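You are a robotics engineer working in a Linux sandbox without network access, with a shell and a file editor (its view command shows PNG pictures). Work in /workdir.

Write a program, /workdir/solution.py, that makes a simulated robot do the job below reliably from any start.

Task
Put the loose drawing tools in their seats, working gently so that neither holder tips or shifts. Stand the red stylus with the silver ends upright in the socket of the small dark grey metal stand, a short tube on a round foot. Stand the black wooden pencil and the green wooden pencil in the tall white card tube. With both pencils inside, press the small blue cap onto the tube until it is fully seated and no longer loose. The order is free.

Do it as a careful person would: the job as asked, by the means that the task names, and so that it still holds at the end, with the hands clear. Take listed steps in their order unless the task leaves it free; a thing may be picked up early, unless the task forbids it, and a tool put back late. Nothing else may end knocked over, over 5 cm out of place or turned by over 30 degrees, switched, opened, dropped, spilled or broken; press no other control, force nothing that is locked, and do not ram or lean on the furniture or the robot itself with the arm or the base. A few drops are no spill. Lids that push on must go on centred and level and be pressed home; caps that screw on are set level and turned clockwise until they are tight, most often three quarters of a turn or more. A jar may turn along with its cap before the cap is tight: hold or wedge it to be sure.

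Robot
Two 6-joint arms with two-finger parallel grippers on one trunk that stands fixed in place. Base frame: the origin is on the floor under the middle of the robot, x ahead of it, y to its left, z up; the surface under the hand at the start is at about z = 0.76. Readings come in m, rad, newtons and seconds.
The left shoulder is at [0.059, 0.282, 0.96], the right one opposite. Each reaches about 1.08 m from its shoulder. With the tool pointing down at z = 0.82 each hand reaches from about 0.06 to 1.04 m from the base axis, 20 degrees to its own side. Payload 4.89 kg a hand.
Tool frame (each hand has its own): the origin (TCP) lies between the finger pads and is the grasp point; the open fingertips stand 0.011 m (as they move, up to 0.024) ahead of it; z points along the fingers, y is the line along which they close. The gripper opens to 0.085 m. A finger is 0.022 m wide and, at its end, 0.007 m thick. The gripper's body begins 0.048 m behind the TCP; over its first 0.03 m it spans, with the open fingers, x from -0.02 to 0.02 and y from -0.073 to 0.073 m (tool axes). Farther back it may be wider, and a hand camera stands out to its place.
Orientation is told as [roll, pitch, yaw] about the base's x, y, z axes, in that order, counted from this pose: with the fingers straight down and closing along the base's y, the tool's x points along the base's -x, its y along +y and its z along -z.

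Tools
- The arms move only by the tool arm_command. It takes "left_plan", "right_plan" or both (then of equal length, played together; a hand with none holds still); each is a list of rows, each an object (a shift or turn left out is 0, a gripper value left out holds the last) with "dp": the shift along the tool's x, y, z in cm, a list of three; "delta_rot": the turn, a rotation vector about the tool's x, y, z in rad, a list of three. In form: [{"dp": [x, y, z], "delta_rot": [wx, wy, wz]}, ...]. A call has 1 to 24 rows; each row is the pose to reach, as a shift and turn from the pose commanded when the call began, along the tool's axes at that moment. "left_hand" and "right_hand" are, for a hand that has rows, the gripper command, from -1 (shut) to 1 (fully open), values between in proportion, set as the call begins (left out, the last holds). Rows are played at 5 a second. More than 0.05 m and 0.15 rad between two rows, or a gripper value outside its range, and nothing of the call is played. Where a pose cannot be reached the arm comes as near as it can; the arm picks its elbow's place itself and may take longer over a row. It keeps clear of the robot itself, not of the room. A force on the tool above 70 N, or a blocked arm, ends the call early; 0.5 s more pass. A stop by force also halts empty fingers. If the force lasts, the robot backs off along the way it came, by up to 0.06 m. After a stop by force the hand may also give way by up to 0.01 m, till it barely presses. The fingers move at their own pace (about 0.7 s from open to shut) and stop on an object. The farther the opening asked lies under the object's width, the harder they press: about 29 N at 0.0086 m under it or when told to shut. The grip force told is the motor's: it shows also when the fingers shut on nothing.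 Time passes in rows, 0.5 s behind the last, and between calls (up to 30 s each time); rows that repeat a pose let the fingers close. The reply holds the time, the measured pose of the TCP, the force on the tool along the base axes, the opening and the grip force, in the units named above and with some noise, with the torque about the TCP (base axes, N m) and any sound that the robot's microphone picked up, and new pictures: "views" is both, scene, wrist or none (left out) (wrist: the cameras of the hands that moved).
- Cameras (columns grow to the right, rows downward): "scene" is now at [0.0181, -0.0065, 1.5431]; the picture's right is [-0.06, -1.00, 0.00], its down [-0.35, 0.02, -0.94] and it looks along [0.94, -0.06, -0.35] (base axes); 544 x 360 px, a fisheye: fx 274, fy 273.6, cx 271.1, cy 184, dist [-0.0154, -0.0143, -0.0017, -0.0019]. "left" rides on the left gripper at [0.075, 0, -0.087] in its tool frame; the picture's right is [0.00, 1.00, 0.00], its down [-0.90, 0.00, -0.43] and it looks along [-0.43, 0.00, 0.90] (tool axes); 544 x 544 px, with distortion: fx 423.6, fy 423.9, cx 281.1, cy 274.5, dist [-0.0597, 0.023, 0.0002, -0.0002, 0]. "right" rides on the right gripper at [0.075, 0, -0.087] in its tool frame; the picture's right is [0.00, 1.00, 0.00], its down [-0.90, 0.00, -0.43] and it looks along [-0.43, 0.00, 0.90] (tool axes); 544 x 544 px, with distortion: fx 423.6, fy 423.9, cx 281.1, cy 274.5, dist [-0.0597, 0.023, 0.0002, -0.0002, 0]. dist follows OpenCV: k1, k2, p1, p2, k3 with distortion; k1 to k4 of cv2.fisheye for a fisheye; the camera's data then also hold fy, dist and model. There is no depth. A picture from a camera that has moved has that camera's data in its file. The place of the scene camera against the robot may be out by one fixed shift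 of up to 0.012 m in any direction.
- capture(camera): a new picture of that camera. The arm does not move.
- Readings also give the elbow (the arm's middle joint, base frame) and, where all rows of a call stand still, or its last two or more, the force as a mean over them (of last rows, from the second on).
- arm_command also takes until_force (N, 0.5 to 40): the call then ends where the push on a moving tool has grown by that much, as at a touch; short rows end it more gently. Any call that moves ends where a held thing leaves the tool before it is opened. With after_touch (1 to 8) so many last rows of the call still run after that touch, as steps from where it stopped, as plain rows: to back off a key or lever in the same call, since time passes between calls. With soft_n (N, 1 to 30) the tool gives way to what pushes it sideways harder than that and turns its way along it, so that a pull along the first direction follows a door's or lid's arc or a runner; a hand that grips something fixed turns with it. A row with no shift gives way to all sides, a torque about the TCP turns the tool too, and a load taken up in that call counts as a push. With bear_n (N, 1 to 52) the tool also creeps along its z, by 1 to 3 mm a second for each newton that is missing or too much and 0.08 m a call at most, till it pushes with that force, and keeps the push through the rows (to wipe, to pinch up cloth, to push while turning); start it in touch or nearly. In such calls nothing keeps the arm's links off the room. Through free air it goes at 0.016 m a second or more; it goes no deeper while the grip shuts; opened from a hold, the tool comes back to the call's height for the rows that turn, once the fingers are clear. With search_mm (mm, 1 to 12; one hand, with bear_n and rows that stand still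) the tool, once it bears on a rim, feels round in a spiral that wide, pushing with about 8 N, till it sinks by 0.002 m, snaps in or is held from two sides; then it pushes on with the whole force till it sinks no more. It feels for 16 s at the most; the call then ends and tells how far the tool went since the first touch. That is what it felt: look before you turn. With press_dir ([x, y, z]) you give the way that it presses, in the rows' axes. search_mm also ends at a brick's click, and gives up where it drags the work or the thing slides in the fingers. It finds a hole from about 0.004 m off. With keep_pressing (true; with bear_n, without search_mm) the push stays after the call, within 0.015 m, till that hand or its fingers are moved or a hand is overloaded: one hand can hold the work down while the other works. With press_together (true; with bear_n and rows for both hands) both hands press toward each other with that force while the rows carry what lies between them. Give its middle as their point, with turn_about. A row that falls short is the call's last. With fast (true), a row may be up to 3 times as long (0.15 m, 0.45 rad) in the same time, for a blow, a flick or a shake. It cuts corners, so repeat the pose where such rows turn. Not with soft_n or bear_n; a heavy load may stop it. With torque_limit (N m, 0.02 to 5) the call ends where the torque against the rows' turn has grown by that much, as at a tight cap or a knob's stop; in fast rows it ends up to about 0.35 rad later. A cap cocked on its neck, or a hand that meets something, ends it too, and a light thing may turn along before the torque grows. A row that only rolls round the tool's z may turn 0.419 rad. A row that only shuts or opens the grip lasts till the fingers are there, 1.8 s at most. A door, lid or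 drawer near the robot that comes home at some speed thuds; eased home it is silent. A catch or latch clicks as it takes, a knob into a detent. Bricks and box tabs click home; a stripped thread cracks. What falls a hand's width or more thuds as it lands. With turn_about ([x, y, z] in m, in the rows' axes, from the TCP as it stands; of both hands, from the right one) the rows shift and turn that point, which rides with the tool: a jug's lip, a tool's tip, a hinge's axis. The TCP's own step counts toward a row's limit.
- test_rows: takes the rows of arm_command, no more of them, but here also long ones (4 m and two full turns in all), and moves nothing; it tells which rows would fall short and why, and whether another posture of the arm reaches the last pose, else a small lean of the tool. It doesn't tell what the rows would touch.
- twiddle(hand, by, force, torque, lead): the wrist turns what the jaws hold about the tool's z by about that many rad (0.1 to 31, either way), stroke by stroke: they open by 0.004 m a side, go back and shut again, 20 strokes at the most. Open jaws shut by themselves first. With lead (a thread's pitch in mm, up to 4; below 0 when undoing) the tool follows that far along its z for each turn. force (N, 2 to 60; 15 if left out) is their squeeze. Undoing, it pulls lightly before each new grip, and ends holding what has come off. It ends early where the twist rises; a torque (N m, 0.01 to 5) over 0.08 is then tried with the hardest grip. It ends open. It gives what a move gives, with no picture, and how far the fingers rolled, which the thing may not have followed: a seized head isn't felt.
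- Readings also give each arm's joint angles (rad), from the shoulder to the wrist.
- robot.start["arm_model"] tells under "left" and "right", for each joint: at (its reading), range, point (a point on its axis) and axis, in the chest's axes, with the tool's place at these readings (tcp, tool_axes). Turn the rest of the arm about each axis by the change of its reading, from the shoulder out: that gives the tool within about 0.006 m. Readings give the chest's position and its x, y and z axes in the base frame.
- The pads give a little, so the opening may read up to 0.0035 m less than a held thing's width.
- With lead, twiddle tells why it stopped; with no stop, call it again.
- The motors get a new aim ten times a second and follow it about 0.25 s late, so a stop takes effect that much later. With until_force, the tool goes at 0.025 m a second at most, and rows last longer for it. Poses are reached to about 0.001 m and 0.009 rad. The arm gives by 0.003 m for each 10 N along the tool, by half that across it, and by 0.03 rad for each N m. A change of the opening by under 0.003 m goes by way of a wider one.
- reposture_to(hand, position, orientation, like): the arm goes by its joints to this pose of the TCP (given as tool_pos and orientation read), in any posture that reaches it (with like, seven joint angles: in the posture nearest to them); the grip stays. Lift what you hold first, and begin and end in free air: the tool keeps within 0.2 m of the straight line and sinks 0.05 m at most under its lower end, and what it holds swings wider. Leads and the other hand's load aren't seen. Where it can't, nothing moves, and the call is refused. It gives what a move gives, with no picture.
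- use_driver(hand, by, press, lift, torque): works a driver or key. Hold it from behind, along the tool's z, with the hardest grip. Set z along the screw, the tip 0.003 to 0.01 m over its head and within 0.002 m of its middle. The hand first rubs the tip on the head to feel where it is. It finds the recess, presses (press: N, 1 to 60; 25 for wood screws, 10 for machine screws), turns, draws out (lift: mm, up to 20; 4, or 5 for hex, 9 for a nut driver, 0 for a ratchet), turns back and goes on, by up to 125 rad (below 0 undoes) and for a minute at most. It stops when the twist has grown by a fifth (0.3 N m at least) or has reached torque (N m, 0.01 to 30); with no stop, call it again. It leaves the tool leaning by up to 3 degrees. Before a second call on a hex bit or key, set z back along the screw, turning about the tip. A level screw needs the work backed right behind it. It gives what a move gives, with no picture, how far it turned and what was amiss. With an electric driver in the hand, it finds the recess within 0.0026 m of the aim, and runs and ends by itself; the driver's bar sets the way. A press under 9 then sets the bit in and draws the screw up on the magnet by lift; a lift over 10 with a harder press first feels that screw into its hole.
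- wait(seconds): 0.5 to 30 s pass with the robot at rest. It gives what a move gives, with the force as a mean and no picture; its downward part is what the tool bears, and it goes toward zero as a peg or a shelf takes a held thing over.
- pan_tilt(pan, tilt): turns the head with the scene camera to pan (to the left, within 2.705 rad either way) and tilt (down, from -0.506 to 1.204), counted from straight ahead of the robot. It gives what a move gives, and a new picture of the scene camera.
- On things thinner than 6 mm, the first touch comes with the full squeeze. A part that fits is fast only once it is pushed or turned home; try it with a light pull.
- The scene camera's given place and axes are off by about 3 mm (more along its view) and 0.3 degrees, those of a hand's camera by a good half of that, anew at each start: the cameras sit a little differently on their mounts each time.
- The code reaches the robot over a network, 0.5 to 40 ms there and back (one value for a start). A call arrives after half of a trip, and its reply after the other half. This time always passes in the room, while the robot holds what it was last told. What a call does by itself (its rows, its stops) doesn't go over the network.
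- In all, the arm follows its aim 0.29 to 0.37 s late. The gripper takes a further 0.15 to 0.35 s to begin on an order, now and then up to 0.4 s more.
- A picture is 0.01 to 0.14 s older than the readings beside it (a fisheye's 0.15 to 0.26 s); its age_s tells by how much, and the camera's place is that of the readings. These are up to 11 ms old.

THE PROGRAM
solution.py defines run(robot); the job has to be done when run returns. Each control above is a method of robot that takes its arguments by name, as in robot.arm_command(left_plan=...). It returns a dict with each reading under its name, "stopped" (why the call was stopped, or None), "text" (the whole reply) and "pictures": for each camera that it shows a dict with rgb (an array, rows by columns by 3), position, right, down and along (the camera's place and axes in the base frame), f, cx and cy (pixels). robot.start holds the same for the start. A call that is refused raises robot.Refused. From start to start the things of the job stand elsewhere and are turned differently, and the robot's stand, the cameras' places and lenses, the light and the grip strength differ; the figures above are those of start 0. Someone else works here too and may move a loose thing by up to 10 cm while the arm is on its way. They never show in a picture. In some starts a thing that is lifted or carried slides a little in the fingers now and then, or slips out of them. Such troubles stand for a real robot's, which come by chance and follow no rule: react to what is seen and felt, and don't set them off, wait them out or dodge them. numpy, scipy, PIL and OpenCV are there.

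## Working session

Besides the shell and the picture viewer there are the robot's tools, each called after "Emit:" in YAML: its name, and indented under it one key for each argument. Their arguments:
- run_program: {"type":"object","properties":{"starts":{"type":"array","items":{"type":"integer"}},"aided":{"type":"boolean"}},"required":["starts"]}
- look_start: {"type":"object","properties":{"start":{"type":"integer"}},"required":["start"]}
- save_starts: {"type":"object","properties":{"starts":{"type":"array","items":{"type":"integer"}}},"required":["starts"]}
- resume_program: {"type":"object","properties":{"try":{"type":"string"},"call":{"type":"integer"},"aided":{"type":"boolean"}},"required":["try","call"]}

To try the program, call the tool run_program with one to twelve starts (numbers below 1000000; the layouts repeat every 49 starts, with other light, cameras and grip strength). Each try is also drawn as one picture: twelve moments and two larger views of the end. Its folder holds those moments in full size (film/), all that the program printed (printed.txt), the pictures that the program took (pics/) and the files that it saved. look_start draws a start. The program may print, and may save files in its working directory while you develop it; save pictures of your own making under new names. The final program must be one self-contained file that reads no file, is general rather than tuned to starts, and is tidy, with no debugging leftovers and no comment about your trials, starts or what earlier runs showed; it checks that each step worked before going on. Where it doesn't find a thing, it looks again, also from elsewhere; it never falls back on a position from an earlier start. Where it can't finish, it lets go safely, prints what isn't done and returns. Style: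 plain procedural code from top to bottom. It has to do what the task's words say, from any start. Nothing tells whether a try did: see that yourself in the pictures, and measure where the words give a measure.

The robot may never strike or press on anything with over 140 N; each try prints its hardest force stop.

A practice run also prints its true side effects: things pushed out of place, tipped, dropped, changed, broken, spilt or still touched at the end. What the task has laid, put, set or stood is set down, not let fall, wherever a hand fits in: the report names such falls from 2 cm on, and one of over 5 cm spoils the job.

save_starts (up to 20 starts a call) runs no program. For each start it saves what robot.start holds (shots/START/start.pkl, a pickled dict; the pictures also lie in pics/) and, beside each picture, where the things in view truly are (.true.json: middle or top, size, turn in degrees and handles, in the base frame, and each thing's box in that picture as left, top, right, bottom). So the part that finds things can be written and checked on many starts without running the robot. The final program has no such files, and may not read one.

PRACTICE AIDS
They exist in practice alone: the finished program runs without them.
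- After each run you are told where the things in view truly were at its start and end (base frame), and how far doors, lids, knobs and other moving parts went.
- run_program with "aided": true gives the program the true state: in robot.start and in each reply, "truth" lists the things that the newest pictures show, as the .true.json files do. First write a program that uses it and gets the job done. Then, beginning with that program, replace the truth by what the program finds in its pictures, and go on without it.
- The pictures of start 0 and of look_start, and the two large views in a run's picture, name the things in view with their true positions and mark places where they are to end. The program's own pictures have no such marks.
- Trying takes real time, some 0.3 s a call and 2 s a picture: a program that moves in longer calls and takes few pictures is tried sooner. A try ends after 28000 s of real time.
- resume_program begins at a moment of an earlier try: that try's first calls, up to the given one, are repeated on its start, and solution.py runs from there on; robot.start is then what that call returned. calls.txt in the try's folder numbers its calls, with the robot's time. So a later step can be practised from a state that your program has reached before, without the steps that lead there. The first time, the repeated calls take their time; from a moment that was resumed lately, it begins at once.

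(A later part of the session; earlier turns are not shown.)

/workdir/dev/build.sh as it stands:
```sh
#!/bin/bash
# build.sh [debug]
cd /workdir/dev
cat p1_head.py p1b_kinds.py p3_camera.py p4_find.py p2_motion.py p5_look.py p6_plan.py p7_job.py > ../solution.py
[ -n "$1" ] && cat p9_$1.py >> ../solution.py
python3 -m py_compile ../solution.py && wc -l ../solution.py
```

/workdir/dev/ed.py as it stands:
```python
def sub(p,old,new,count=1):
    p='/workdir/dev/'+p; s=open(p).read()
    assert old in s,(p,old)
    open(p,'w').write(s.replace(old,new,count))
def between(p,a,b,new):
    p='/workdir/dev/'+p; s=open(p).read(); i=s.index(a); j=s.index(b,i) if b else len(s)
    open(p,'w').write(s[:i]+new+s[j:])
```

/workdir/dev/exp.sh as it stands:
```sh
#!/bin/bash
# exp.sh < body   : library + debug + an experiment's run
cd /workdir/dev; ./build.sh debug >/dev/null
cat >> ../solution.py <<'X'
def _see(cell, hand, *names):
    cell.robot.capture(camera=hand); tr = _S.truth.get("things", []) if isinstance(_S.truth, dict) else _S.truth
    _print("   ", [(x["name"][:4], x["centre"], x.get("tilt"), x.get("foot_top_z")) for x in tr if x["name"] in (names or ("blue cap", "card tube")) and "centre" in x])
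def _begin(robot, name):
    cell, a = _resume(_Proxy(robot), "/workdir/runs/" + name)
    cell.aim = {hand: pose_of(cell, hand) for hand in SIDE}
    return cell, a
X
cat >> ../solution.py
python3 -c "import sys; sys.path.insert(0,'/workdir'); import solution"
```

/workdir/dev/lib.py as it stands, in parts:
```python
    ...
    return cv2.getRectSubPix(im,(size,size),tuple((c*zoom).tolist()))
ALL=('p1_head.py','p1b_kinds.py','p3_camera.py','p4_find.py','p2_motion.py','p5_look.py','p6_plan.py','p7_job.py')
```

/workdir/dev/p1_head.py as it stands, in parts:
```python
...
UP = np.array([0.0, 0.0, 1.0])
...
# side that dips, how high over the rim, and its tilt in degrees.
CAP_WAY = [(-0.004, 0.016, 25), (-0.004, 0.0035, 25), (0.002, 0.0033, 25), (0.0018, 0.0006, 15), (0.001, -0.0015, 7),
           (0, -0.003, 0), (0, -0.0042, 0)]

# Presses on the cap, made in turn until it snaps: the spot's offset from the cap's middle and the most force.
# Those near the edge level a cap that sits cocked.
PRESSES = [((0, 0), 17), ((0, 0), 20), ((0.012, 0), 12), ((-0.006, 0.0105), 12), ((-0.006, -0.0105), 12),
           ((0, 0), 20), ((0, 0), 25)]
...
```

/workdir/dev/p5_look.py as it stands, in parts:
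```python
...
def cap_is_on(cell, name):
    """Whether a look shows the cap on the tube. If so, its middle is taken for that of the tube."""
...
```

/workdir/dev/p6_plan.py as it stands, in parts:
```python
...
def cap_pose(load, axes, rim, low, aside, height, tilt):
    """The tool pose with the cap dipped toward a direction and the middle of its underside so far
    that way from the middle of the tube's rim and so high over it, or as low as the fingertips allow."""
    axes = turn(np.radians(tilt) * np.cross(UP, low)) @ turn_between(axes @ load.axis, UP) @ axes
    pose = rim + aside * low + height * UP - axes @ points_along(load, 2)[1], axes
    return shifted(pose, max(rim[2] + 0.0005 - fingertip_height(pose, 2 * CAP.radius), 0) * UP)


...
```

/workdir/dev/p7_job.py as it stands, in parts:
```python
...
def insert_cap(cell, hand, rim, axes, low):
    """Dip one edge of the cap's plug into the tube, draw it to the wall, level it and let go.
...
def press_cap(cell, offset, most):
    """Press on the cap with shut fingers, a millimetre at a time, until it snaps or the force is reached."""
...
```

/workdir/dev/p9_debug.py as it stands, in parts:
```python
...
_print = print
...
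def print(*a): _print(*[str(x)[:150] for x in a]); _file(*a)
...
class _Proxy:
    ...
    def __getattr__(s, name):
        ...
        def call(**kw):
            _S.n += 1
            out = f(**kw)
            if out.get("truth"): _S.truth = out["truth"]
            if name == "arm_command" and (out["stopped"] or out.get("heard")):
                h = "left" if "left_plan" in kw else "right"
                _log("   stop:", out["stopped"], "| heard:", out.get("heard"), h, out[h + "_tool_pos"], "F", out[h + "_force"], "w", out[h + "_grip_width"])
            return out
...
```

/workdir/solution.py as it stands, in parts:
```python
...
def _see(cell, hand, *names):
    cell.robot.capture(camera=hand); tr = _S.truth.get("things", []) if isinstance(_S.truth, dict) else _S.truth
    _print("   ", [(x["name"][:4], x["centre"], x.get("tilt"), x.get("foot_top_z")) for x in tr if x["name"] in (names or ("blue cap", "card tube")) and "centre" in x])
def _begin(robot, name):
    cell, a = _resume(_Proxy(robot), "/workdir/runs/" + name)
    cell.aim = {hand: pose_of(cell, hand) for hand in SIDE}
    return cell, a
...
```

Emit:
resume_program:
  try: "033_start27"
  call: 87
  aided: true

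```text
start 27: the program crashed; ended at 389 s after 58 calls; force stops 0; side effects: pencil tube was pushed out of place; pencil tube/cap is still touched; picture: runs/034_start27/film.png
truly, at the start (base frame, m): stylus middle [0.854, -0.146, 0.765], turned 146.0 degrees; stylus stand top [0.959, -0.011, 0.768], turned -106.0 degrees; drawing pencil middle [0.759, 0.491, 0.764], turned -98.0 degrees; pencil tube top [0.763, -0.169, 0.764], turned -180.0 degrees; drawing pencil middle [0.672, 0.118, 0.764], turned -48.0 degrees; card tube middle [0.763, -0.169, 0.86], turned -180.0 degrees; blue cap middle [0.67, -0.25, 0.765], turned -90.0 degrees
truly, at the end (base frame, m): stylus middle [0.854, -0.146, 0.765], turned 146.0 degrees; stylus stand top [0.959, -0.011, 0.768], turned -106.0 degrees; pencil tube top [0.789, -0.156, 0.778], turned -80.0 degrees; card tube middle [0.695, -0.173, 0.778], turned -80.0 degrees; blue cap middle [0.785, -0.163, 1.017], turned -75.0 degrees; stylus stand middle [0.959, -0.011, 0.785], turned -106.0 degrees; computer mouse middle [0.925, -0.41, 0.779], turned 6.0 degrees
truly, parts that move: trackpad slides from 0 (shut) to 1 (open) mm: -0 at the start, -0 to -0 on the way, -0 at the end
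off (0, 0, 0) load [-1.2 -0.8 17.7] rim [ 0.7636 -0.1682]
   old      tips 2.1 bottom [ 0.7 -0.3 -2.2] F [0.7, -0.1, 6.1]
   A      tips 1.9 bottom [ 0.  -0.5 -2.5] F [-0.4, 0.2, 5.7]
   B      tips 1.9 bottom [ 0.  -1.  -2.5] F [-0.7, -0.6, 5.2]
   C      tips 1.9 bottom [ 0.8  0.4 -2.5] F [0.0, -0.5, 2.4]
off (0, 1.5, 0) load [-1.1 -0.6 16.8] rim [ 0.7634 -0.1692]
   old      tips 2.0 bottom [ 1.1 -1.  -0.9] F [0.0, -0.1, 2.6]
   A      tips 0.1 bottom [-0.1 -1.5 -2.8] F [-0.7, 0.7, -0.2]
   B      tips 0.4 bottom [-0.1 -2.  -2.5] F [-0.3, 0.8, -0.6]
   C      tips 0.5 bottom [ 0.4 -1.6 -2.4] F [-0.1, 0.6, -0.4]
Traceback (most recent call last):
  File "solution.py", line 1675, in run
    measure_cap(cell, hand); rim = cell.things["tube"].point
    ~~~~~~~~~~~^^^^^^^^^^^^
  File "solution.py", line 1347, in measure_cap
    raise Trouble("no view shows the tube")
<run_path>.Trouble: no view shows the tube
```

```bash
cd /workdir/runs/034_start27; cut -c1-150 moves.txt; cat log.txt | cut -c1-200
```

```text
2 right 10 pos [ 0.7554 -0.169   1.0005] err [-0.1 -0.  -0.4] rot 0.007 F [-0.2, 0.5, -0.3] w 0.0345  glide
3 right 7 pos [ 0.755  -0.1687  0.9878] err [-0.5  0.3 -0.6] rot 0.007 F [0.1, -0.7, 0.5] w 0.0345  glide
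4 right 21 pos [ 0.7634 -0.1672  0.9855] err [ 0.5 -0.2  1.6] rot 0.008 F [0.2, 0.5, 5.6] w 0.0345  trial
5 right 3 pos [ 0.7634 -0.1672  0.9854] err [ 0.5 -0.2  1.5] rot 0.008 F [0.7, -0.1, 6.1] w 0.0345  trial
6 right 10 pos [ 0.7627 -0.1667  1.0006] err [-0.2  0.3 -1.3] rot 0.004 F [0.0, -0.8, -0.3] w 0.0345  glide
7 right 7 pos [ 0.756  -0.1687  1.0002] err [ 0.5  0.3 -0.7] rot 0.005 F [0.3, -0.3, -0.6] w 0.0345  glide
8 right 7 pos [ 0.7559 -0.1693  0.9886] err [ 0.4 -0.3  0.2] rot 0.005 F [-1.2, -0.5, 0.2] w 0.0345  glide
9 right 20 pos [ 0.7628 -0.1674  0.9852] err [-0.1 -0.4  1.3] rot 0.005 F [0.3, -0.4, 6.0] w 0.0345  trial
10 right 3 pos [ 0.7628 -0.1674  0.9852] err [-0.1 -0.4  1.3] rot 0.005 F [-0.4, 0.2, 5.7] w 0.0345  trial
11 right 10 pos [ 0.7625 -0.1673  1.    ] err [-0.4 -0.3 -1.9] rot 0.003 F [-0.6, 1.1, 0.7] w 0.0345  glide
12 right 8 pos [ 0.7548 -0.1688  0.999 ] err [ 0.4  0.5 -0.8] rot 0.005 F [-0.1, 0.2, 0.1] w 0.0345  glide
13 right 6 pos [ 0.7546 -0.1685  0.9875] err [ 0.2  0.8 -0.8] rot 0.003 F [0.2, 0.4, -0.1] w 0.0345  glide
14 right 23 pos [ 0.7628 -0.1679  0.9852] err [-0.1 -0.9  1.3] rot 0.003 F [-0.1, 0.3, 4.8] w 0.0345  trial
15 right 3 pos [ 0.7628 -0.1679  0.9852] err [-0.1 -0.9  1.3] rot 0.005 F [-0.7, -0.6, 5.2] w 0.0345  trial
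16 right 10 pos [ 0.7629 -0.1665  1.0009] err [ 0.   0.5 -1. ] rot 0.002 F [0.0, 0.4, -0.8] w 0.0345  glide
17 right 7 pos [ 0.7554 -0.1693  0.9998] err [-0.1 -0.3 -1.1] rot 0.005 F [0.7, -0.5, 0.3] w 0.0345  glide
18 right 1 pos [ 0.7553 -0.1692  0.9998] err [-0.2 -0.4 -2. ] rot 0.005 F [0.9, 0.3, 0.3] w 0.0345  trim
19 right 1 pos [ 0.7551 -0.1686  1.0013] err [-0.5  0.  -1.4] rot 0.005 F [-0.9, -0.4, -1.2] w 0.0345  trim
20 right 7 pos [ 0.7551 -0.1686  0.9897] err [-0.5  0.  -0.5] rot 0.005 F [-0.6, 0.4, 0.0] w 0.0345  glide
21 right 1 pos [ 0.7552 -0.1691  0.9881] err [-0.7 -0.1 -1. ] rot 0.005 F [-0.2, 0.1, 0.3] w 0.0345  trim
22 right 20 pos [ 0.7636 -0.1666  0.9852] err [0.3 0.4 0.6] rot 0.001 F [-0.5, 0.0, 3.2] w 0.0345  trial
23 right 3 pos [ 0.7636 -0.1666  0.9852] err [0.3 0.4 0.6] rot 0.001 F [0.0, -0.5, 2.4] w 0.0345  trial
24 right 10 pos [ 0.7632 -0.1671  1.0018] err [-0.1 -0.1 -0.8] rot 0.002 F [0.5, 0.8, -0.2] w 0.0345  glide
25 right 7 pos [ 0.7849 -0.163   1.0378] err [-0.3 -0.7 -0.9] rot 0.004 F [0.6, -0.2, -0.5] w 0.0345  glide
27 right 10 pos [ 0.7564 -0.1709  0.9995] err [-0.7  0.2 -1.1] rot 0.005 F [-0.1, 0.5, 0.3] w 0.0345  glide
28 right 1 pos [ 0.7573 -0.1705  1.0005] err [-0.4  0.8 -1. ] rot 0.005 F [-0.4, -0.6, -0.4] w 0.0345  trim
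29 right 7 pos [ 0.7577 -0.1722  0.9879] err [-0.  -0.9 -1.1] rot 0.005 F [0.1, -0.4, -0.4] w 0.0345  glide
30 right 1 pos [ 0.7576 -0.1714  0.9887] err [ 0.3 -0.9 -0.4] rot 0.005 F [0.2, 0.1, -0.1] w 0.0345  trim
31 right 20 pos [ 0.7649 -0.1687  0.986 ] err [ 0.5 -0.1  0.5] rot 0.005 F [-0.1, 0.4, 2.3] w 0.0345  trial
32 right 3 pos [ 0.7649 -0.1687  0.9859] err [ 0.5 -0.1  0.4] rot 0.005 F [0.0, -0.1, 2.6] w 0.0345  trial
33 right 10 pos [ 0.7639 -0.1686  1.0026] err [-0.5 -0.  -0.9] rot 0.004 F [-0.6, 0.2, -0.2] w 0.0345  glide
34 right 7 pos [ 0.7571 -0.171   1.0006] err [-0.   0.1 -0. ] rot 0.004 F [-0.8, -0.1, 0.6] w 0.0345  glide
35 right 7 pos [ 0.7572 -0.1718  0.9877] err [ 0.1 -0.7 -0.4] rot 0.005 F [0.4, 0.6, -0.7] w 0.0345  glide
36 right 20 pos [ 0.7636 -0.1693  0.984 ] err [-0.7 -0.1 -0.4] rot 0.005 F [-0.2, -0.2, -0.5] w 0.0345  trial
37 right 3 pos [ 0.7637 -0.1693  0.984 ] err [-0.6 -0.1 -0.4] rot 0.005 F [-0.7, 0.7, -0.2] w 0.0345  trial
38 right 10 pos [ 0.7637 -0.1695  1.0025] err [-0.6 -0.3  0.1] rot 0.005 F [0.7, -0.2, -0.4] w 0.0345  glide
39 right 8 pos [ 0.7557 -0.1719  0.9993] err [-0.4 -0.5 -0.3] rot 0.005 F [-0.2, 0.4, -0.7] w 0.0345  glide
40 right 6 pos [ 0.7557 -0.1707  0.9876] err [-0.4  0.7 -0.5] rot 0.005 F [-0.1, -0.2, 0.5] w 0.0345  glide
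41 right 23 pos [ 0.7638 -0.1699  0.9842] err [-0.5 -0.7 -0.2] rot 0.007 F [0.2, -0.4, 0.6] w 0.0345  trial
42 right 3 pos [ 0.7638 -0.1699  0.9843] err [-0.5 -0.7 -0.1] rot 0.007 F [-0.3, 0.8, -0.6] w 0.0345  trial
43 right 10 pos [ 0.7646 -0.1695  1.0018] err [ 0.3 -0.3 -0.6] rot 0.007 F [0.2, -1.4, 0.3] w 0.0345  glide
44 right 7 pos [ 0.7567 -0.1714  1.0004] err [-0.4 -0.3 -0.2] rot 0.005 F [0.0, 0.4, 0.0] w 0.0345  glide
45 right 7 pos [ 0.7571 -0.1715  0.9878] err [-0.  -0.4 -0.3] rot 0.005 F [-0.2, 0.0, 0.0] w 0.0345  glide
46 right 20 pos [ 0.7641 -0.1694  0.9844] err [-0.2 -0.2 -0. ] rot 0.003 F [0.2, 1.1, -0.4] w 0.0345  trial
47 right 3 pos [ 0.7642 -0.1694  0.9844] err [-0.1 -0.2 -0. ] rot 0.003 F [-0.1, 0.6, -0.4] w 0.0345  trial
48 right 10 pos [ 0.7631 -0.169   1.0024] err [-1.2  0.2 -0. ] rot 0.003 F [-0.8, -0.1, 0.6] w 0.0345  glide
49 right 7 pos [ 0.7842 -0.1624  1.0383] err [-1.  -0.1 -0.4] rot 0.004 F [-0.2, 0.3, 0.4] w 0.0345  glide
52 left 27 pos [ 0.6958 -0.0528  1.0748] err [-0.5  0.1  0.4] rot 0.003 F [0.5, -0.3, 0.3] w 0.0853  travel
54 left 7 pos [ 0.6613 -0.0825  1.0765] err [0.7 0.4 2.1] rot 0.003 F [0.2, 0.0, 0.0] w 0.0853  travel
57 left 25 pos [ 0.7862 -0.0371  1.0755] err [-0.5 -0.1  1.1] rot 0.003 F [0.2, 0.1, 1.0] w 0.0853  travel
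[1 t=248]   held cap pt [ 0.7866 -0.1628  1.021 ] ax [-0.038 -0.042  0.998] sc 0.62 | load [-0.0012 -0.0008  0.0177] [ 0.048 -0.032 -0.998] was [-0.0014 -0.0008  0.0178] [ 0.026 -0.023 -0.999] 2.3s
        truth card tube [0.763, -0.169, 0.86] yaw -180.0 tilt 0 [0.76, 0.96]
        truth blue cap [0.785, -0.164, 1.018] yaw -75.0 tilt 0 [1.013, 1.023]
[1 t=248]   mouth right pt [ 0.7636 -0.1682  0.96  ] ax [0. 0. 1.] sc 0.37
[26 t=309]   held cap pt [ 0.7861 -0.1634  1.021 ] ax [-0.098 -0.06   0.993] sc 0.65 | load [-0.0011 -0.0006  0.0168] [ 0.112 -0.037 -0.993] was [-0.0012 -0.0008  0.0177] [ 0.048 -0.032 -0.998] 2.2s
        truth card tube [0.763, -0.17, 0.86] yaw -178.0 tilt 0 [0.76, 0.96]
        truth blue cap [0.786, -0.164, 1.017] yaw -75.0 tilt 6 [1.01, 1.023]
[26 t=309]   mouth right pt [ 0.7634 -0.1692  0.96  ] ax [0. 0. 1.] sc 0.36
[50 t=369]   held cap pt [ 0.7856 -0.1629  1.022 ] ax [-0.067 -0.04   0.997] sc 0.65 | load [-0.0012 -0.0008  0.0163] [ 0.075 -0.019 -0.997] was [-0.0011 -0.0006  0.0168] [ 0.112 -0.037 -0.993] 2.2s
        truth card tube [0.695, -0.173, 0.778] yaw -80.0 tilt 90 [0.752, 0.805]
        truth blue cap [0.785, -0.164, 1.017] yaw -75.0 tilt 6 [1.01, 1.024]
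[50 t=369]   mouth right pt [ 0.7695 -0.1651  0.96  ] ax [0. 0. 1.] sc 0.00
[53 t=378]   find tube None mid None 0.2s
        truth card tube [0.695, -0.173, 0.778] yaw -80.0 tilt 90 [0.752, 0.805]
[55 t=381]   find tube None mid None 0.2s
        truth card tube [0.695, -0.173, 0.778] yaw -80.0 tilt 90 [0.752, 0.805]
[58 t=389]   find tube None mid None 0.2s
        truth card tube [0.695, -0.173, 0.778] yaw -80.0 tilt 90 [0.752, 0.805]
```

View /workdir/runs/034_start27/film.png

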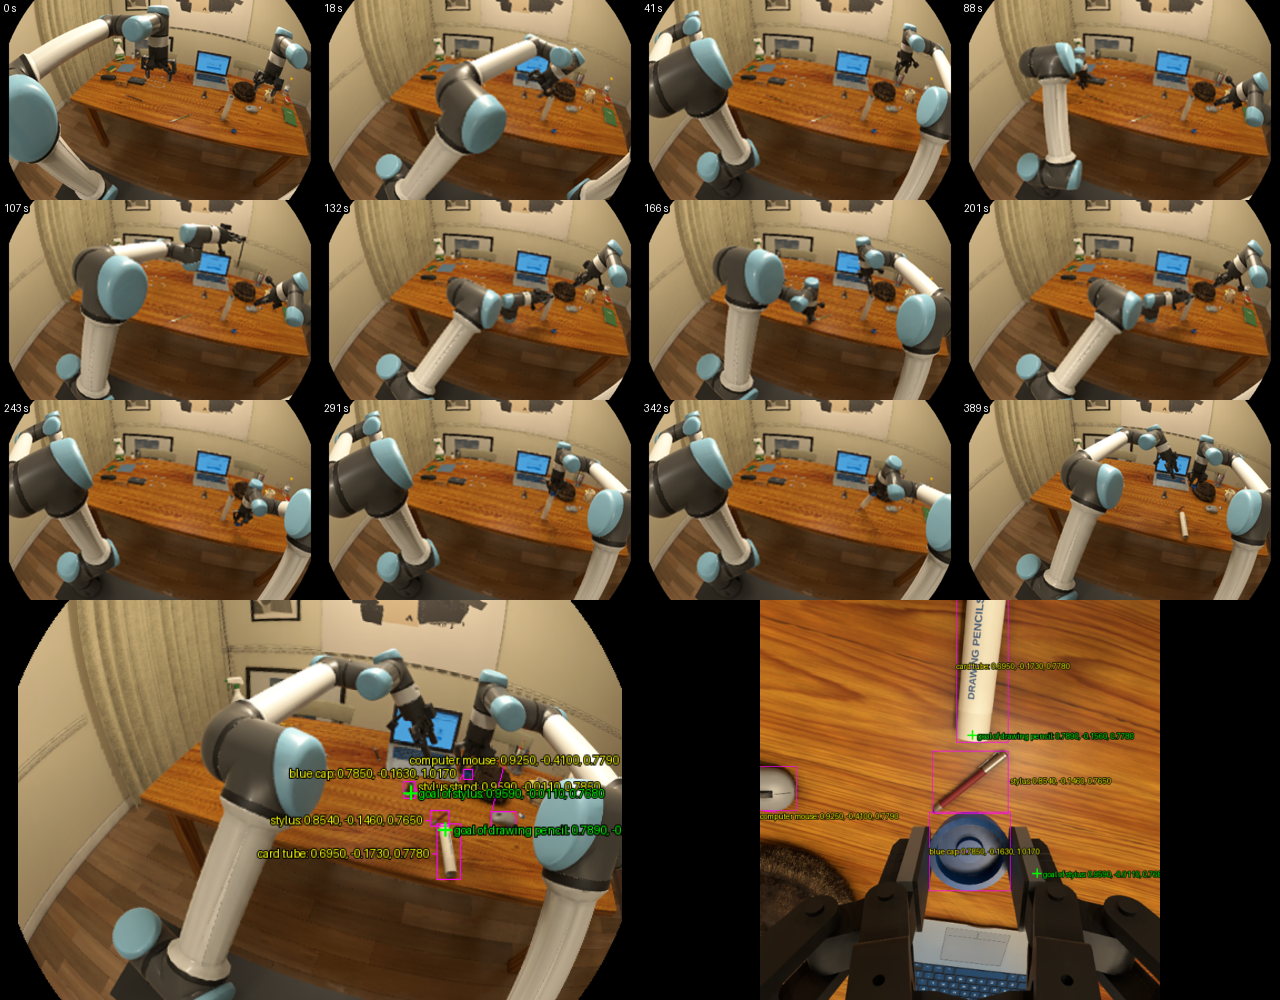

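```bash
cd /workdir/runs/034_start27; ls film pics; sed -n '110,146p' calls.txt | tr '\n' ';' | sed 's/ arm_command//g'; python3 - <<'X'
import cv2,glob,numpy as np
fs=sorted(glob.glob('film/*'))
ims=[cv2.imread(f) for f in fs]
print([(f,i.shape) for f,i in zip(fs,ims)])
X
```

```text
film:
00_0s.png
01_18s.png
02_41s.png
03_88s.png
04_107s.png
05_132s.png
06_166s.png
07_201s.png
08_243s.png
09_291s.png
10_342s.png
11_389s.png

pics:
112_right.json
112_right.png
113_right.json
113_right.png
142_right.json
142_right.png
169_right.json
169_right.png
172_left.json
172_left.png
174_left.json
174_left.png
178_left.json
178_left.png
110 304.1 s;111 306.8 s;112 308.9 s;113 309.0 s capture;114 314.1 s;115 315.1 s;116 317.2 s;117 318.1 s;118 322.8 s;119 324.1 s;120 326.9 s;121 329.0 s;122 331.1 s;123 335.9 s;124 337.2 s;125 339.9 s;126 342.2 s;127 344.2 s;128 349.5 s;129 350.8 s;130 353.5 s;131 355.7 s;132 357.8 s;133 362.5 s;134 363.8 s;135 366.6 s;136 368.7 s;137 368.7 s capture;138 376.9 s;139 378.2 s;140 378.2 s capture;141 381.2 s;142 381.3 s capture;143 387.9 s;144 388.8 s;145 388.9 s capture;[('film/00_0s.png', (400, 640, 3)), ('film/01_18s.png', (400, 640, 3)), ('film/02_41s.png', (400, 640, 3)), ('film/03_88s.png', (400, 640, 3)), ('film/04_107s.png', (400, 640, 3)), ('film/05_132s.png', (400, 640, 3)), ('film/06_166s.png', (400, 640, 3)), ('film/07_201s.png', (400, 640, 3)), ('film/08_243s.png', (400, 640, 3)), ('film/09_291s.png', (400, 640, 3)), ('film/10_342s.png', (400, 640, 3)), ('film/11_389s.png', (400, 640, 3))]
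```

```bash
cd /workdir/runs/034_start27; python3 - <<'X'
import cv2,numpy as np
ims=[cv2.resize(cv2.imread('film/'+f)[120:300,400:580],None,fx=2.6,fy=2.6,interpolation=cv2.INTER_CUBIC) for f in ('08_243s.png','09_291s.png','10_342s.png')]
ps=[cv2.resize(cv2.imread('pics/'+f),(468,468)) for f in ('113_right.png','142_right.png','169_right.png')]
cv2.imwrite('/tmp/a.png',np.vstack([np.hstack(ims),np.hstack(ps)]))
X
```

```text
(no output)
```

View /tmp/a.png

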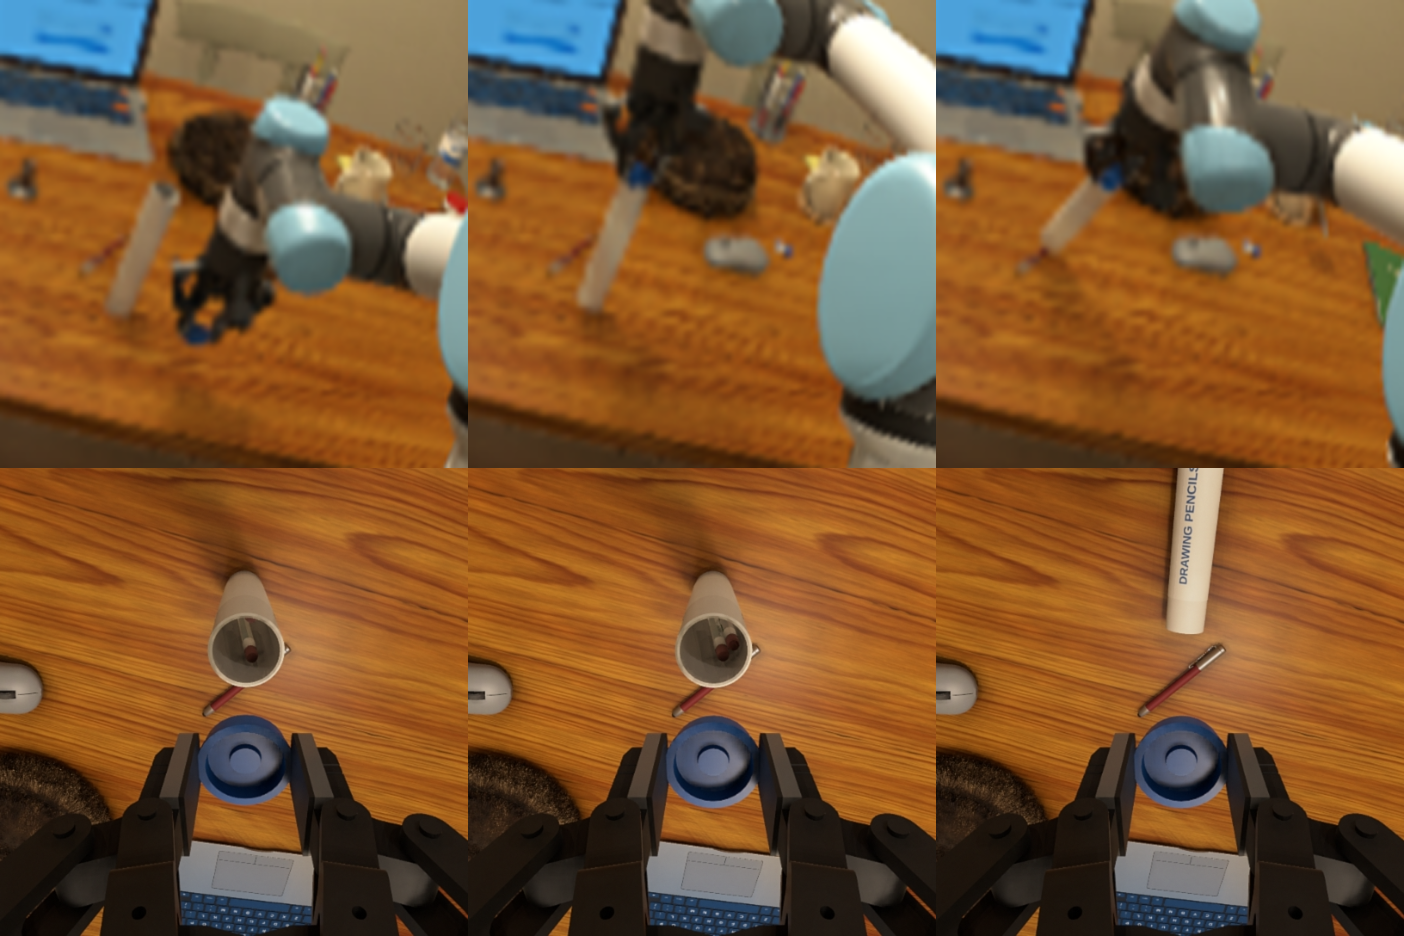

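```bash
cd /workdir/runs; python3 - <<'X'
import re,glob,numpy as np
num=r'[-+]?\d*\.?\d+(?:e[-+]?\d+)?'
def v(s): return np.array([float(x) for x in re.findall(num,s)])
for d in sorted(glob.glob('03[023]_*')):
    L=open(d+'/log.txt').read().split('\n')
    for i,l in enumerate(L):
        if 'held cap' in l:
            pt=v(l.split('pt')[1].split('ax')[0]); ld=v(l.split('| load')[1].split('was')[0]); was=v(l.split('was')[1])
            tc=next((x for x in L[i+1:i+3] if 'blue cap' in x),None); tt=next((x for x in L[i+1:i+3] if 'card tube' in x),None)
            if not tc: continue
            c=v(tc.split('cap')[1]); t=v(tt.split('tube')[1]) if tt else np.zeros(3)
            m=next((x for x in L[i+1:i+5] if 'mouth' in x),None); m=v(m.split('pt')[1])[:3] if m else t
            lg=next((x for x in L[i+1:i+12] if 'let go' in x),None); F=v(lg.split('F')[1])[2] if lg else -9
            r=next((x for x in L[i+3:i+22] if 'truth blue' in x),None); r=v(r.split('cap')[1]) if r else np.zeros(5)
            print(d, 'cap err',np.round(1000*(pt-c[:3]-[0,0,.005]),1),'mouth err',np.round(1000*(m-t[:3])[:2],1),'load',np.round(1000*ld[[0,2]],1),'was',np.round(1000*was[[0,2]],1),'ax %.2f'%ld[3],'tilt',c[4],'F',F,'->',r[2],r[4])
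X
```

```text
Traceback (most recent call last):
  File "<stdin>", line 15, in <module>
ValueError: operands could not be broadcast together with shapes (7,) (3,) 
```

```bash
cd /workdir/runs; cat > /tmp/capstat.py <<'X'
import re,glob,sys,numpy as np
num=r'[-+]?\d*\.?\d+(?:e[-+]?\d+)?'
def v(s): return np.array([float(x) for x in re.findall(num,s)])
for d in sorted(glob.glob('/workdir/runs/'+sys.argv[1]+'_*')):
    L=open(d+'/log.txt').read().split('\n')
    for i,l in enumerate(L):
        if 'held cap' in l:
            pt=v(l.split(' pt')[1].split('ax')[0]); ld=v(l.split('| load')[1].split('was')[0]); was=v(l.split('was')[1])
            tc=next((x for x in L[i+1:i+3] if 'blue cap' in x),None); tt=next((x for x in L[i+1:i+3] if 'card tube' in x),None)
            if not tc: continue
            c=v(tc.split('cap')[1]); t=v(tt.split('tube')[1])[:3] if tt else np.zeros(3)
            m=next((x for x in L[i+1:i+5] if 'mouth' in x),None); m=v(m.split(' pt')[1])[:3] if m else t
            lg=next((x for x in L[i+1:i+12] if 'let go' in x),None); F=v(lg.split('F')[1])[2] if lg else -9
            r=next((x for x in L[i+3:i+22] if 'truth blue' in x),None); r=v(r.split('cap')[1]) if r else np.zeros(5)
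            print(d[14:], 'cap err',np.round(1000*(pt-c[:3]-[0,0,.005]),1),'mouth err',np.round(1000*(m-t[:3])[:2],1),'load',np.round(1000*ld[[0,2]],1),'was',np.round(1000*was[[0,2]],1),'ax %.2f'%ld[3],'tilt',c[4],'F',F,'->',r[2],r[4])
X
python3 /tmp/capstat.py '03[023]' | sed 's/  */ /g'
```

```text
030_start10 cap err [ 0.7 1.1 -0.4] mouth err [0. 0.] load [-0.9 19.8] was [ 0.1 19.8] ax -0.03 tilt 0.0 F 6.0 -> 0.963 5.0
030_start11 cap err [-0.1 -1.1 -0.8] mouth err [0. 0.] load [-0.3 19.2] was [-0.2 19.7] ax -0.01 tilt 0.0 F -0.5 -> 0.958 0.0
030_start13 cap err [1.8 0.4 0.3] mouth err [0. 0.] load [ 0.3 19.1] was [-0.2 19.2] ax -0.02 tilt 0.0 F 0.6 -> 0.96 2.0
030_start14 cap err [-0.5 0.4 0.2] mouth err [0. 0.] load [-0.7 18.8] was [ 0.4 18.8] ax -0.03 tilt 0.0 F -0.8 -> 0.958 0.0
030_start15 cap err [ 2.1 -0.9 -0.3] mouth err [0. 0.] load [ 7.2 19.6] was [ 6.9 19.4] ax -0.35 tilt 0.0 F 0.2 -> 1.016 0.0
030_start15 cap err [ 2. -1.3 -0.5] mouth err [0. 0.] load [ 7.5 19.7] was [ 6.9 19.4] ax -0.33 tilt 0.0 F 0.2 -> 0.958 0.0
030_start16 cap err [ 1.3 -1.9 0.5] mouth err [0. 0.] load [-0.8 19.8] was [-0.8 19.8] ax -0.04 tilt 0.0 F 1.2 -> 0.961 2.0
030_start9 cap err [ 1.7 1.2 -0.4] mouth err [0. 0.] load [ 6.5 19.4] was [ 6.6 19.7] ax -0.35 tilt 0.0 F 1.9 -> 0.961 1.0
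032_start12 cap err [0.6 0.3 0.2] mouth err [0.7 1. ] load [ 1. 15.2] was [ 0.7 16.5] ax 0.01 tilt 2.0 F 1.8 -> 0.965 3.0
032_start18 cap err [ 1.2 0. -1.1] mouth err [0.6 0.1] load [-0.6 18. ] was [-0.4 16.5] ax 0.04 tilt 1.0 F 0.6 -> 0.963 3.0
033_start17 cap err [ 0.4 1.1 -0.6] mouth err [0.7 0.7] load [-0. 14.8] was [ 0.1 16.6] ax 0.03 tilt 0.0 F 2.2 -> 0.965 0.0
033_start19 cap err [0.3 1.5 0.7] mouth err [0.8 1.4] load [ 7.3 16.1] was [ 6.4 16.7] ax -0.34 tilt 0.0 F 0.6 -> 0.958 0.0
033_start20 cap err [ 0.1 -1.7 0.3] mouth err [-0.4 -1.5] load [-0.1 16.2] was [ 0.1 16. ] ax 0.02 tilt 0.0 F 0.4 -> 0.958 0.0
033_start21 cap err [ 1.7 1.6 -0.3] mouth err [1.3 1.3] load [ 0.3 16.9] was [-0.1 16.6] ax 0.03 tilt 0.0 F 4.0 -> 0.964 3.0
033_start22 cap err [ 0.6 -0.4 -0.3] mouth err [ 0.7 -0.5] load [-0.1 15.9] was [-0.1 15.6] ax 0.03 tilt 0.0 F 0.8 -> 0.958 0.0
033_start23 cap err [ 2.1 -0.8 -1.4] mouth err [ 1. -1.1] load [-1.5 16.9] was [-0.3 16.1] ax 0.05 tilt 0.0 F 4.4 -> 0.965 0.0
033_start24 cap err [ 0. -0.7 -1.4] mouth err [-0.7 -0.4] load [ 0.4 17.7] was [-0.2 16.5] ax 0.05 tilt 0.0 F 3.2 -> 0.964 4.0
033_start25 cap err [ 2.7 -1.3 -1.3] mouth err [ 1.4 -0.9] load [ 3.4 16.8] was [ 5.3 16.3] ax -0.30 tilt 1.0 F 1.8 -> 0.965 0.0
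033_start26 cap err [-2. 1.1 1. ] mouth err [-1.7 1.5] load [ 1.3 15.1] was [-0.7 16.2] ax 0.01 tilt 0.0 F -1.5 -> 0.958 0.0
033_start27 cap err [ 1.1 0.6 -0.8] mouth err [0.5 0.6] load [-1.4 17.8] was [ 0. 16.8] ax 0.03 tilt 0.0 F 5.9 -> 0.965 0.0
033_start28 cap err [ 1.1 0.6 -0.3] mouth err [1. 0.2] load [-0. 16.2] was [-0.3 15.7] ax 0.04 tilt 0.0 F 4.5 -> 0.965 4.0
033_start29 cap err [ 0.3 0. -0.4] mouth err [-0.4 -0.5] load [ 0.7 16.7] was [ 0.7 16.2] ax 0.03 tilt 0.0 F 3.3 -> 0.964 3.0
```

```bash
cd /workdir/dev && cat > /tmp/e1.py <<'X'
from ed import *
between('p1_head.py','CAP_WAY = [','\n\n# Presses','''CAP_WAY = [(-0.004, 0.016, 25), (-0.004, 0.0035, 25), (-0.002, 0.0005, 23), (-0.0005, -0.002, 16), (0.001, -0.004, 8),
           (0.0005, -0.005, 0), (0, -0.005, 0)]''')
sub('p6_plan.py','max(rim[2] + 0.0005 - fingertip_height','max(rim[2] - 0.0007 - fingertip_height')
X
PYTHONPATH=. python3 /tmp/e1.py; cat > e_ins.sh <<'EOF'
#!/bin/bash
# e_ins.sh state along across z [press]
./exp.sh <<X
def run(robot):
    cell, (hand, rim, axes, low) = _begin(robot, "$1")
    ok = insert_cap(cell, hand, rim + 0.001 * ($2 * low + $3 * np.cross(UP, low) + $4 * UP), axes, low)
    _print([l.split("pos")[1][:90] for l in open("moves.txt") if "insert_cap" in l]); _see(cell, hand)
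    if ok and ${5:-0} and cap_is_on(cell, "cap"):
        for offset, most in PRESSES:
            if not cell.snapped:
                press_cap(cell, offset, most); cap_is_on(cell, "cap"); _print("press", offset, most, cell.snapped); _see(cell, hand)
X
EOF
./e_ins.sh 033_start27/state_87_insert.gz 0 0 0
```

```text
(no output)
```

Emit:
resume_program:
  try: "033_start27"
  call: 87
  aided: true

```text
start 27: the program ran to its end; ended at 262 s after 7 calls; force stops 0; side effects: none; picture: runs/035_start27/film.png
truly, at the start (base frame, m): stylus middle [0.854, -0.146, 0.765], turned 146.0 degrees; stylus stand top [0.959, -0.011, 0.768], turned -106.0 degrees; drawing pencil middle [0.759, 0.491, 0.764], turned -98.0 degrees; pencil tube top [0.763, -0.169, 0.764], turned -180.0 degrees; drawing pencil middle [0.672, 0.118, 0.764], turned -48.0 degrees; card tube middle [0.763, -0.169, 0.86], turned -180.0 degrees; blue cap middle [0.67, -0.25, 0.765], turned -90.0 degrees
truly, at the end (base frame, m): stylus middle [0.854, -0.146, 0.765], turned 146.0 degrees; stylus stand top [0.959, -0.011, 0.768], turned -106.0 degrees; pencil tube top [0.763, -0.169, 0.764], turned -180.0 degrees; card tube middle [0.763, -0.169, 0.86], turned -180.0 degrees; blue cap middle [0.763, -0.169, 0.962], turned -75.0 degrees; stylus stand middle [0.959, -0.011, 0.785], turned -106.0 degrees; computer mouse middle [0.925, -0.41, 0.779], turned 6.0 degrees
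truly, parts that move: trackpad slides from 0 (shut) to 1 (open) mm: -0 at the start, -0 to -0 on the way, -0 at the end
[' [ 0.7623 -0.1675  0.983 ] err [ 0.  -0.1  0.2] rot 0.002 F [0.6, 0.3, 2.3] w 0.0341  inse']
    [('card', [0.763, -0.169, 0.86], 0, [0.76, 0.96]), ('blue', [0.763, -0.169, 0.962], 1, [0.956, 0.967])]
```

```bash
cd /workdir/dev && ./e_ins.sh 033_start27/state_87_insert.gz 0 1.3 0
```

```text
(no output)
```

Emit:
resume_program:
  try: "033_start27"
  call: 87
  aided: true

```text
start 27: the program ran to its end; ended at 263 s after 8 calls; force stops 0; side effects: none; picture: runs/036_start27/film.png
truly, at the start (base frame, m): stylus middle [0.854, -0.146, 0.765], turned 146.0 degrees; stylus stand top [0.959, -0.011, 0.768], turned -106.0 degrees; drawing pencil middle [0.759, 0.491, 0.764], turned -98.0 degrees; pencil tube top [0.763, -0.169, 0.764], turned -180.0 degrees; drawing pencil middle [0.672, 0.118, 0.764], turned -48.0 degrees; card tube middle [0.763, -0.169, 0.86], turned -180.0 degrees; blue cap middle [0.67, -0.25, 0.765], turned -90.0 degrees
truly, at the end (base frame, m): stylus middle [0.854, -0.146, 0.765], turned 146.0 degrees; stylus stand top [0.959, -0.011, 0.768], turned -106.0 degrees; pencil tube top [0.763, -0.169, 0.764], turned -180.0 degrees; card tube middle [0.763, -0.169, 0.86], turned -180.0 degrees; blue cap middle [0.763, -0.169, 0.962], turned -75.0 degrees; stylus stand middle [0.959, -0.011, 0.785], turned -106.0 degrees; computer mouse middle [0.925, -0.41, 0.779], turned 6.0 degrees
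truly, parts that move: trackpad slides from 0 (shut) to 1 (open) mm: -0 at the start, -0 to -0 on the way, -0 at the end
[' [ 0.7627 -0.1684  0.9828] err [-0.6  0.3  0.1] rot 0.002 F [0.6, 1.3, 2.8] w 0.0341  inse']
    [('card', [0.763, -0.169, 0.86], 0, [0.76, 0.96]), ('blue', [0.763, -0.169, 0.962], 1, [0.956, 0.967])]
```

```bash
cd /workdir/dev && ./e_ins.sh 033_start27/state_87_insert.gz 0 -1.3 0
```

```text
(no output)
```

Emit:
resume_program:
  try: "033_start27"
  call: 87
  aided: true

```text
start 27: the program ran to its end; ended at 262 s after 7 calls; force stops 0; side effects: none; picture: runs/037_start27/film.png
truly, at the start (base frame, m): stylus middle [0.854, -0.146, 0.765], turned 146.0 degrees; stylus stand top [0.959, -0.011, 0.768], turned -106.0 degrees; drawing pencil middle [0.759, 0.491, 0.764], turned -98.0 degrees; pencil tube top [0.763, -0.169, 0.764], turned -180.0 degrees; drawing pencil middle [0.672, 0.118, 0.764], turned -48.0 degrees; card tube middle [0.763, -0.169, 0.86], turned -180.0 degrees; blue cap middle [0.67, -0.25, 0.765], turned -90.0 degrees
truly, at the end (base frame, m): stylus middle [0.854, -0.146, 0.765], turned 146.0 degrees; stylus stand top [0.959, -0.011, 0.768], turned -106.0 degrees; pencil tube top [0.763, -0.169, 0.764], turned -180.0 degrees; card tube middle [0.763, -0.169, 0.86], turned -180.0 degrees; blue cap middle [0.763, -0.169, 0.962], turned -75.0 degrees; stylus stand middle [0.959, -0.011, 0.785], turned -106.0 degrees; computer mouse middle [0.925, -0.41, 0.779], turned 6.0 degrees
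truly, parts that move: trackpad slides from 0 (shut) to 1 (open) mm: -0 at the start, -0 to -0 on the way, -0 at the end
[' [ 0.762  -0.1661  0.983 ] err [0.1 0.1 0.2] rot 0.003 F [0.6, 0.1, 2.1] w 0.0341  insert_']
    [('card', [0.763, -0.169, 0.86], 0, [0.76, 0.96]), ('blue', [0.763, -0.169, 0.962], 1, [0.956, 0.967])]
```

```bash
cd /workdir/dev && ./e_ins.sh 033_start27/state_87_insert.gz -1.5 0 0.7
```

```text
(no output)
```

Emit:
resume_program:
  try: "033_start27"
  call: 87
  aided: true

```text
start 27: the program ran to its end; ended at 263 s after 8 calls; force stops 0; side effects: none; picture: runs/038_start27/film.png
truly, at the start (base frame, m): stylus middle [0.854, -0.146, 0.765], turned 146.0 degrees; stylus stand top [0.959, -0.011, 0.768], turned -106.0 degrees; drawing pencil middle [0.759, 0.491, 0.764], turned -98.0 degrees; pencil tube top [0.763, -0.169, 0.764], turned -180.0 degrees; drawing pencil middle [0.672, 0.118, 0.764], turned -48.0 degrees; card tube middle [0.763, -0.169, 0.86], turned -180.0 degrees; blue cap middle [0.67, -0.25, 0.765], turned -90.0 degrees
truly, at the end (base frame, m): stylus middle [0.854, -0.146, 0.765], turned 146.0 degrees; stylus stand top [0.959, -0.011, 0.768], turned -106.0 degrees; pencil tube top [0.763, -0.169, 0.764], turned -179.0 degrees; card tube middle [0.763, -0.169, 0.86], turned -179.0 degrees; blue cap middle [0.763, -0.169, 0.965], turned -75.0 degrees; stylus stand middle [0.959, -0.011, 0.785], turned -106.0 degrees; computer mouse middle [0.925, -0.41, 0.779], turned 6.0 degrees
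truly, parts that move: trackpad slides from 0 (shut) to 1 (open) mm: -0 at the start, -0 to -0 on the way, -0 at the end
[' [ 0.7629 -0.1678  0.9851] err [-1.1  0.1  1.4] rot 0.004 F [0.7, 1.1, 5.3] w 0.0341  inse']
    [('card', [0.763, -0.169, 0.86], 0, [0.76, 0.96]), ('blue', [0.763, -0.169, 0.965], 3, [0.958, 0.971])]
```

```bash
cd /workdir/dev && ./e_ins.sh 033_start27/state_87_insert.gz 2 0 -1.5
```

```text
(no output)
```

Emit:
resume_program:
  try: "033_start27"
  call: 87
  aided: true

```text
start 27: the program ran to its end; ended at 264 s after 9 calls; force stops 0; side effects: none; picture: runs/039_start27/film.png
truly, at the start (base frame, m): stylus middle [0.854, -0.146, 0.765], turned 146.0 degrees; stylus stand top [0.959, -0.011, 0.768], turned -106.0 degrees; drawing pencil middle [0.759, 0.491, 0.764], turned -98.0 degrees; pencil tube top [0.763, -0.169, 0.764], turned -180.0 degrees; drawing pencil middle [0.672, 0.118, 0.764], turned -48.0 degrees; card tube middle [0.763, -0.169, 0.86], turned -180.0 degrees; blue cap middle [0.67, -0.25, 0.765], turned -90.0 degrees
truly, at the end (base frame, m): stylus middle [0.854, -0.146, 0.765], turned 146.0 degrees; stylus stand top [0.959, -0.011, 0.768], turned -106.0 degrees; pencil tube top [0.763, -0.17, 0.764], turned -180.0 degrees; card tube middle [0.763, -0.17, 0.86], turned -180.0 degrees; blue cap middle [0.763, -0.17, 0.962], turned -75.0 degrees; stylus stand middle [0.959, -0.011, 0.785], turned -106.0 degrees; computer mouse middle [0.925, -0.41, 0.779], turned 6.0 degrees
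truly, parts that move: trackpad slides from 0 (shut) to 1 (open) mm: -0 at the start, -0 to -0 on the way, -0 at the end
[' [ 0.7604 -0.1679  0.9826] err [-0.4  0.2  0.9] rot 0.004 F [0.5, 1.2, 4.5] w 0.0341  inse']
    [('card', [0.763, -0.17, 0.86], 0, [0.76, 0.96]), ('blue', [0.763, -0.17, 0.962], 1, [0.956, 0.967])]
```

```bash
cd /workdir/dev && cat > /tmp/e1.py <<'X'
from ed import *
between('p1_head.py','CAP_WAY = [','\n\n# Presses','''CAP_WAY = [(-0.004, 0.016, 25), (-0.004, 0.0035, 25), (0, 0.0022, 25), (0.0003, 0, 22), (0.0012, -0.002, 16),
           (0.0022, -0.004, 8), (0.0018, -0.005, 0), (0, -0.005, 0)]''')
X
PYTHONPATH=. python3 /tmp/e1.py; ./e_ins.sh 033_start27/state_87_insert.gz -1.5 0 0.7
```

```text
(no output)
```

Emit:
resume_program:
  try: "033_start27"
  call: 87
  aided: true

```text
start 27: the program ran to its end; ended at 264 s after 8 calls; force stops 0; side effects: none; picture: runs/040_start27/film.png
truly, at the start (base frame, m): stylus middle [0.854, -0.146, 0.765], turned 146.0 degrees; stylus stand top [0.959, -0.011, 0.768], turned -106.0 degrees; drawing pencil middle [0.759, 0.491, 0.764], turned -98.0 degrees; pencil tube top [0.763, -0.169, 0.764], turned -180.0 degrees; drawing pencil middle [0.672, 0.118, 0.764], turned -48.0 degrees; card tube middle [0.763, -0.169, 0.86], turned -180.0 degrees; blue cap middle [0.67, -0.25, 0.765], turned -90.0 degrees
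truly, at the end (base frame, m): stylus middle [0.854, -0.146, 0.765], turned 146.0 degrees; stylus stand top [0.959, -0.011, 0.768], turned -106.0 degrees; pencil tube top [0.763, -0.169, 0.764], turned -179.0 degrees; card tube middle [0.763, -0.169, 0.86], turned -179.0 degrees; blue cap middle [0.763, -0.169, 0.965], turned -75.0 degrees; stylus stand middle [0.959, -0.011, 0.785], turned -106.0 degrees; computer mouse middle [0.925, -0.41, 0.779], turned 6.0 degrees
truly, parts that move: trackpad slides from 0 (shut) to 1 (open) mm: -0 at the start, -0 to -0 on the way, -0 at the end
[' [ 0.7633 -0.1666  0.9854] err [-0.1  0.5  1.2] rot 0.001 F [0.5, -0.2, 4.0] w 0.0341  ins']
    [('card', [0.763, -0.169, 0.86], 0, [0.76, 0.96]), ('blue', [0.763, -0.169, 0.965], 3, [0.958, 0.971])]
```

```bash
cd /workdir/dev && ./e_ins.sh 033_start27/state_87_insert.gz 2 1 -1.5 1
```

```text
(no output)
```

Emit:
resume_program:
  try: "033_start27"
  call: 87
  aided: true

```text
start 27: the program ran to its end; ended at 297 s after 27 calls; force stops 0; side effects: none; picture: runs/041_start27/film.png
truly, at the start (base frame, m): stylus middle [0.854, -0.146, 0.765], turned 146.0 degrees; stylus stand top [0.959, -0.011, 0.768], turned -106.0 degrees; drawing pencil middle [0.759, 0.491, 0.764], turned -98.0 degrees; pencil tube top [0.763, -0.169, 0.764], turned -180.0 degrees; drawing pencil middle [0.672, 0.118, 0.764], turned -48.0 degrees; card tube middle [0.763, -0.169, 0.86], turned -180.0 degrees; blue cap middle [0.67, -0.25, 0.765], turned -90.0 degrees
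truly, at the end (base frame, m): stylus middle [0.854, -0.146, 0.765], turned 146.0 degrees; stylus stand top [0.959, -0.011, 0.768], turned -106.0 degrees; pencil tube top [0.763, -0.169, 0.764], turned -179.0 degrees; card tube middle [0.763, -0.169, 0.86], turned -179.0 degrees; blue cap middle [0.763, -0.169, 0.957], turned -75.0 degrees; stylus stand middle [0.959, -0.011, 0.785], turned -106.0 degrees; computer mouse middle [0.925, -0.41, 0.779], turned 6.0 degrees
truly, parts that move: trackpad slides from 0 (shut) to 1 (open) mm: -0 at the start, -0 to -0 on the way, -0 at the end
[' [ 0.7603 -0.1688  0.9826] err [-0.3  0.1  1.3] rot 0.005 F [0.7, 0.7, 5.7] w 0.0341  inse']
    [('card', [0.763, -0.169, 0.86], 0, [0.76, 0.96]), ('blue', [0.763, -0.169, 0.962], 1, [0.956, 0.967])]
press (0, 0) 17 True
    [('card', [0.763, -0.169, 0.86], 0, [0.76, 0.96]), ('blue', [0.763, -0.169, 0.957], 0, [0.952, 0.962])]
```

```bash
cd /workdir/dev && ./e_ins.sh 033_start23/state_89_insert.gz 0 0 0; ls ../runs/033_start25/state* ../runs/033_start28/state* ../runs/033_start17/state*ins* ../runs/033_start24/state*ins*
```

```text
../runs/033_start17/state_125_insert.gz
../runs/033_start24/state_122_insert.gz
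../runs/033_start25/state_110_insert.gz
../runs/033_start25/state_139_stylus.gz
../runs/033_start25/state_30_black.gz
../runs/033_start25/state_54_green.gz
../runs/033_start25/state_94_cap.gz
../runs/033_start28/state_107_cap.gz
../runs/033_start28/state_136_insert.gz
../runs/033_start28/state_165_stylus.gz
../runs/033_start28/state_30_black.gz
../runs/033_start28/state_53_green.gz
```

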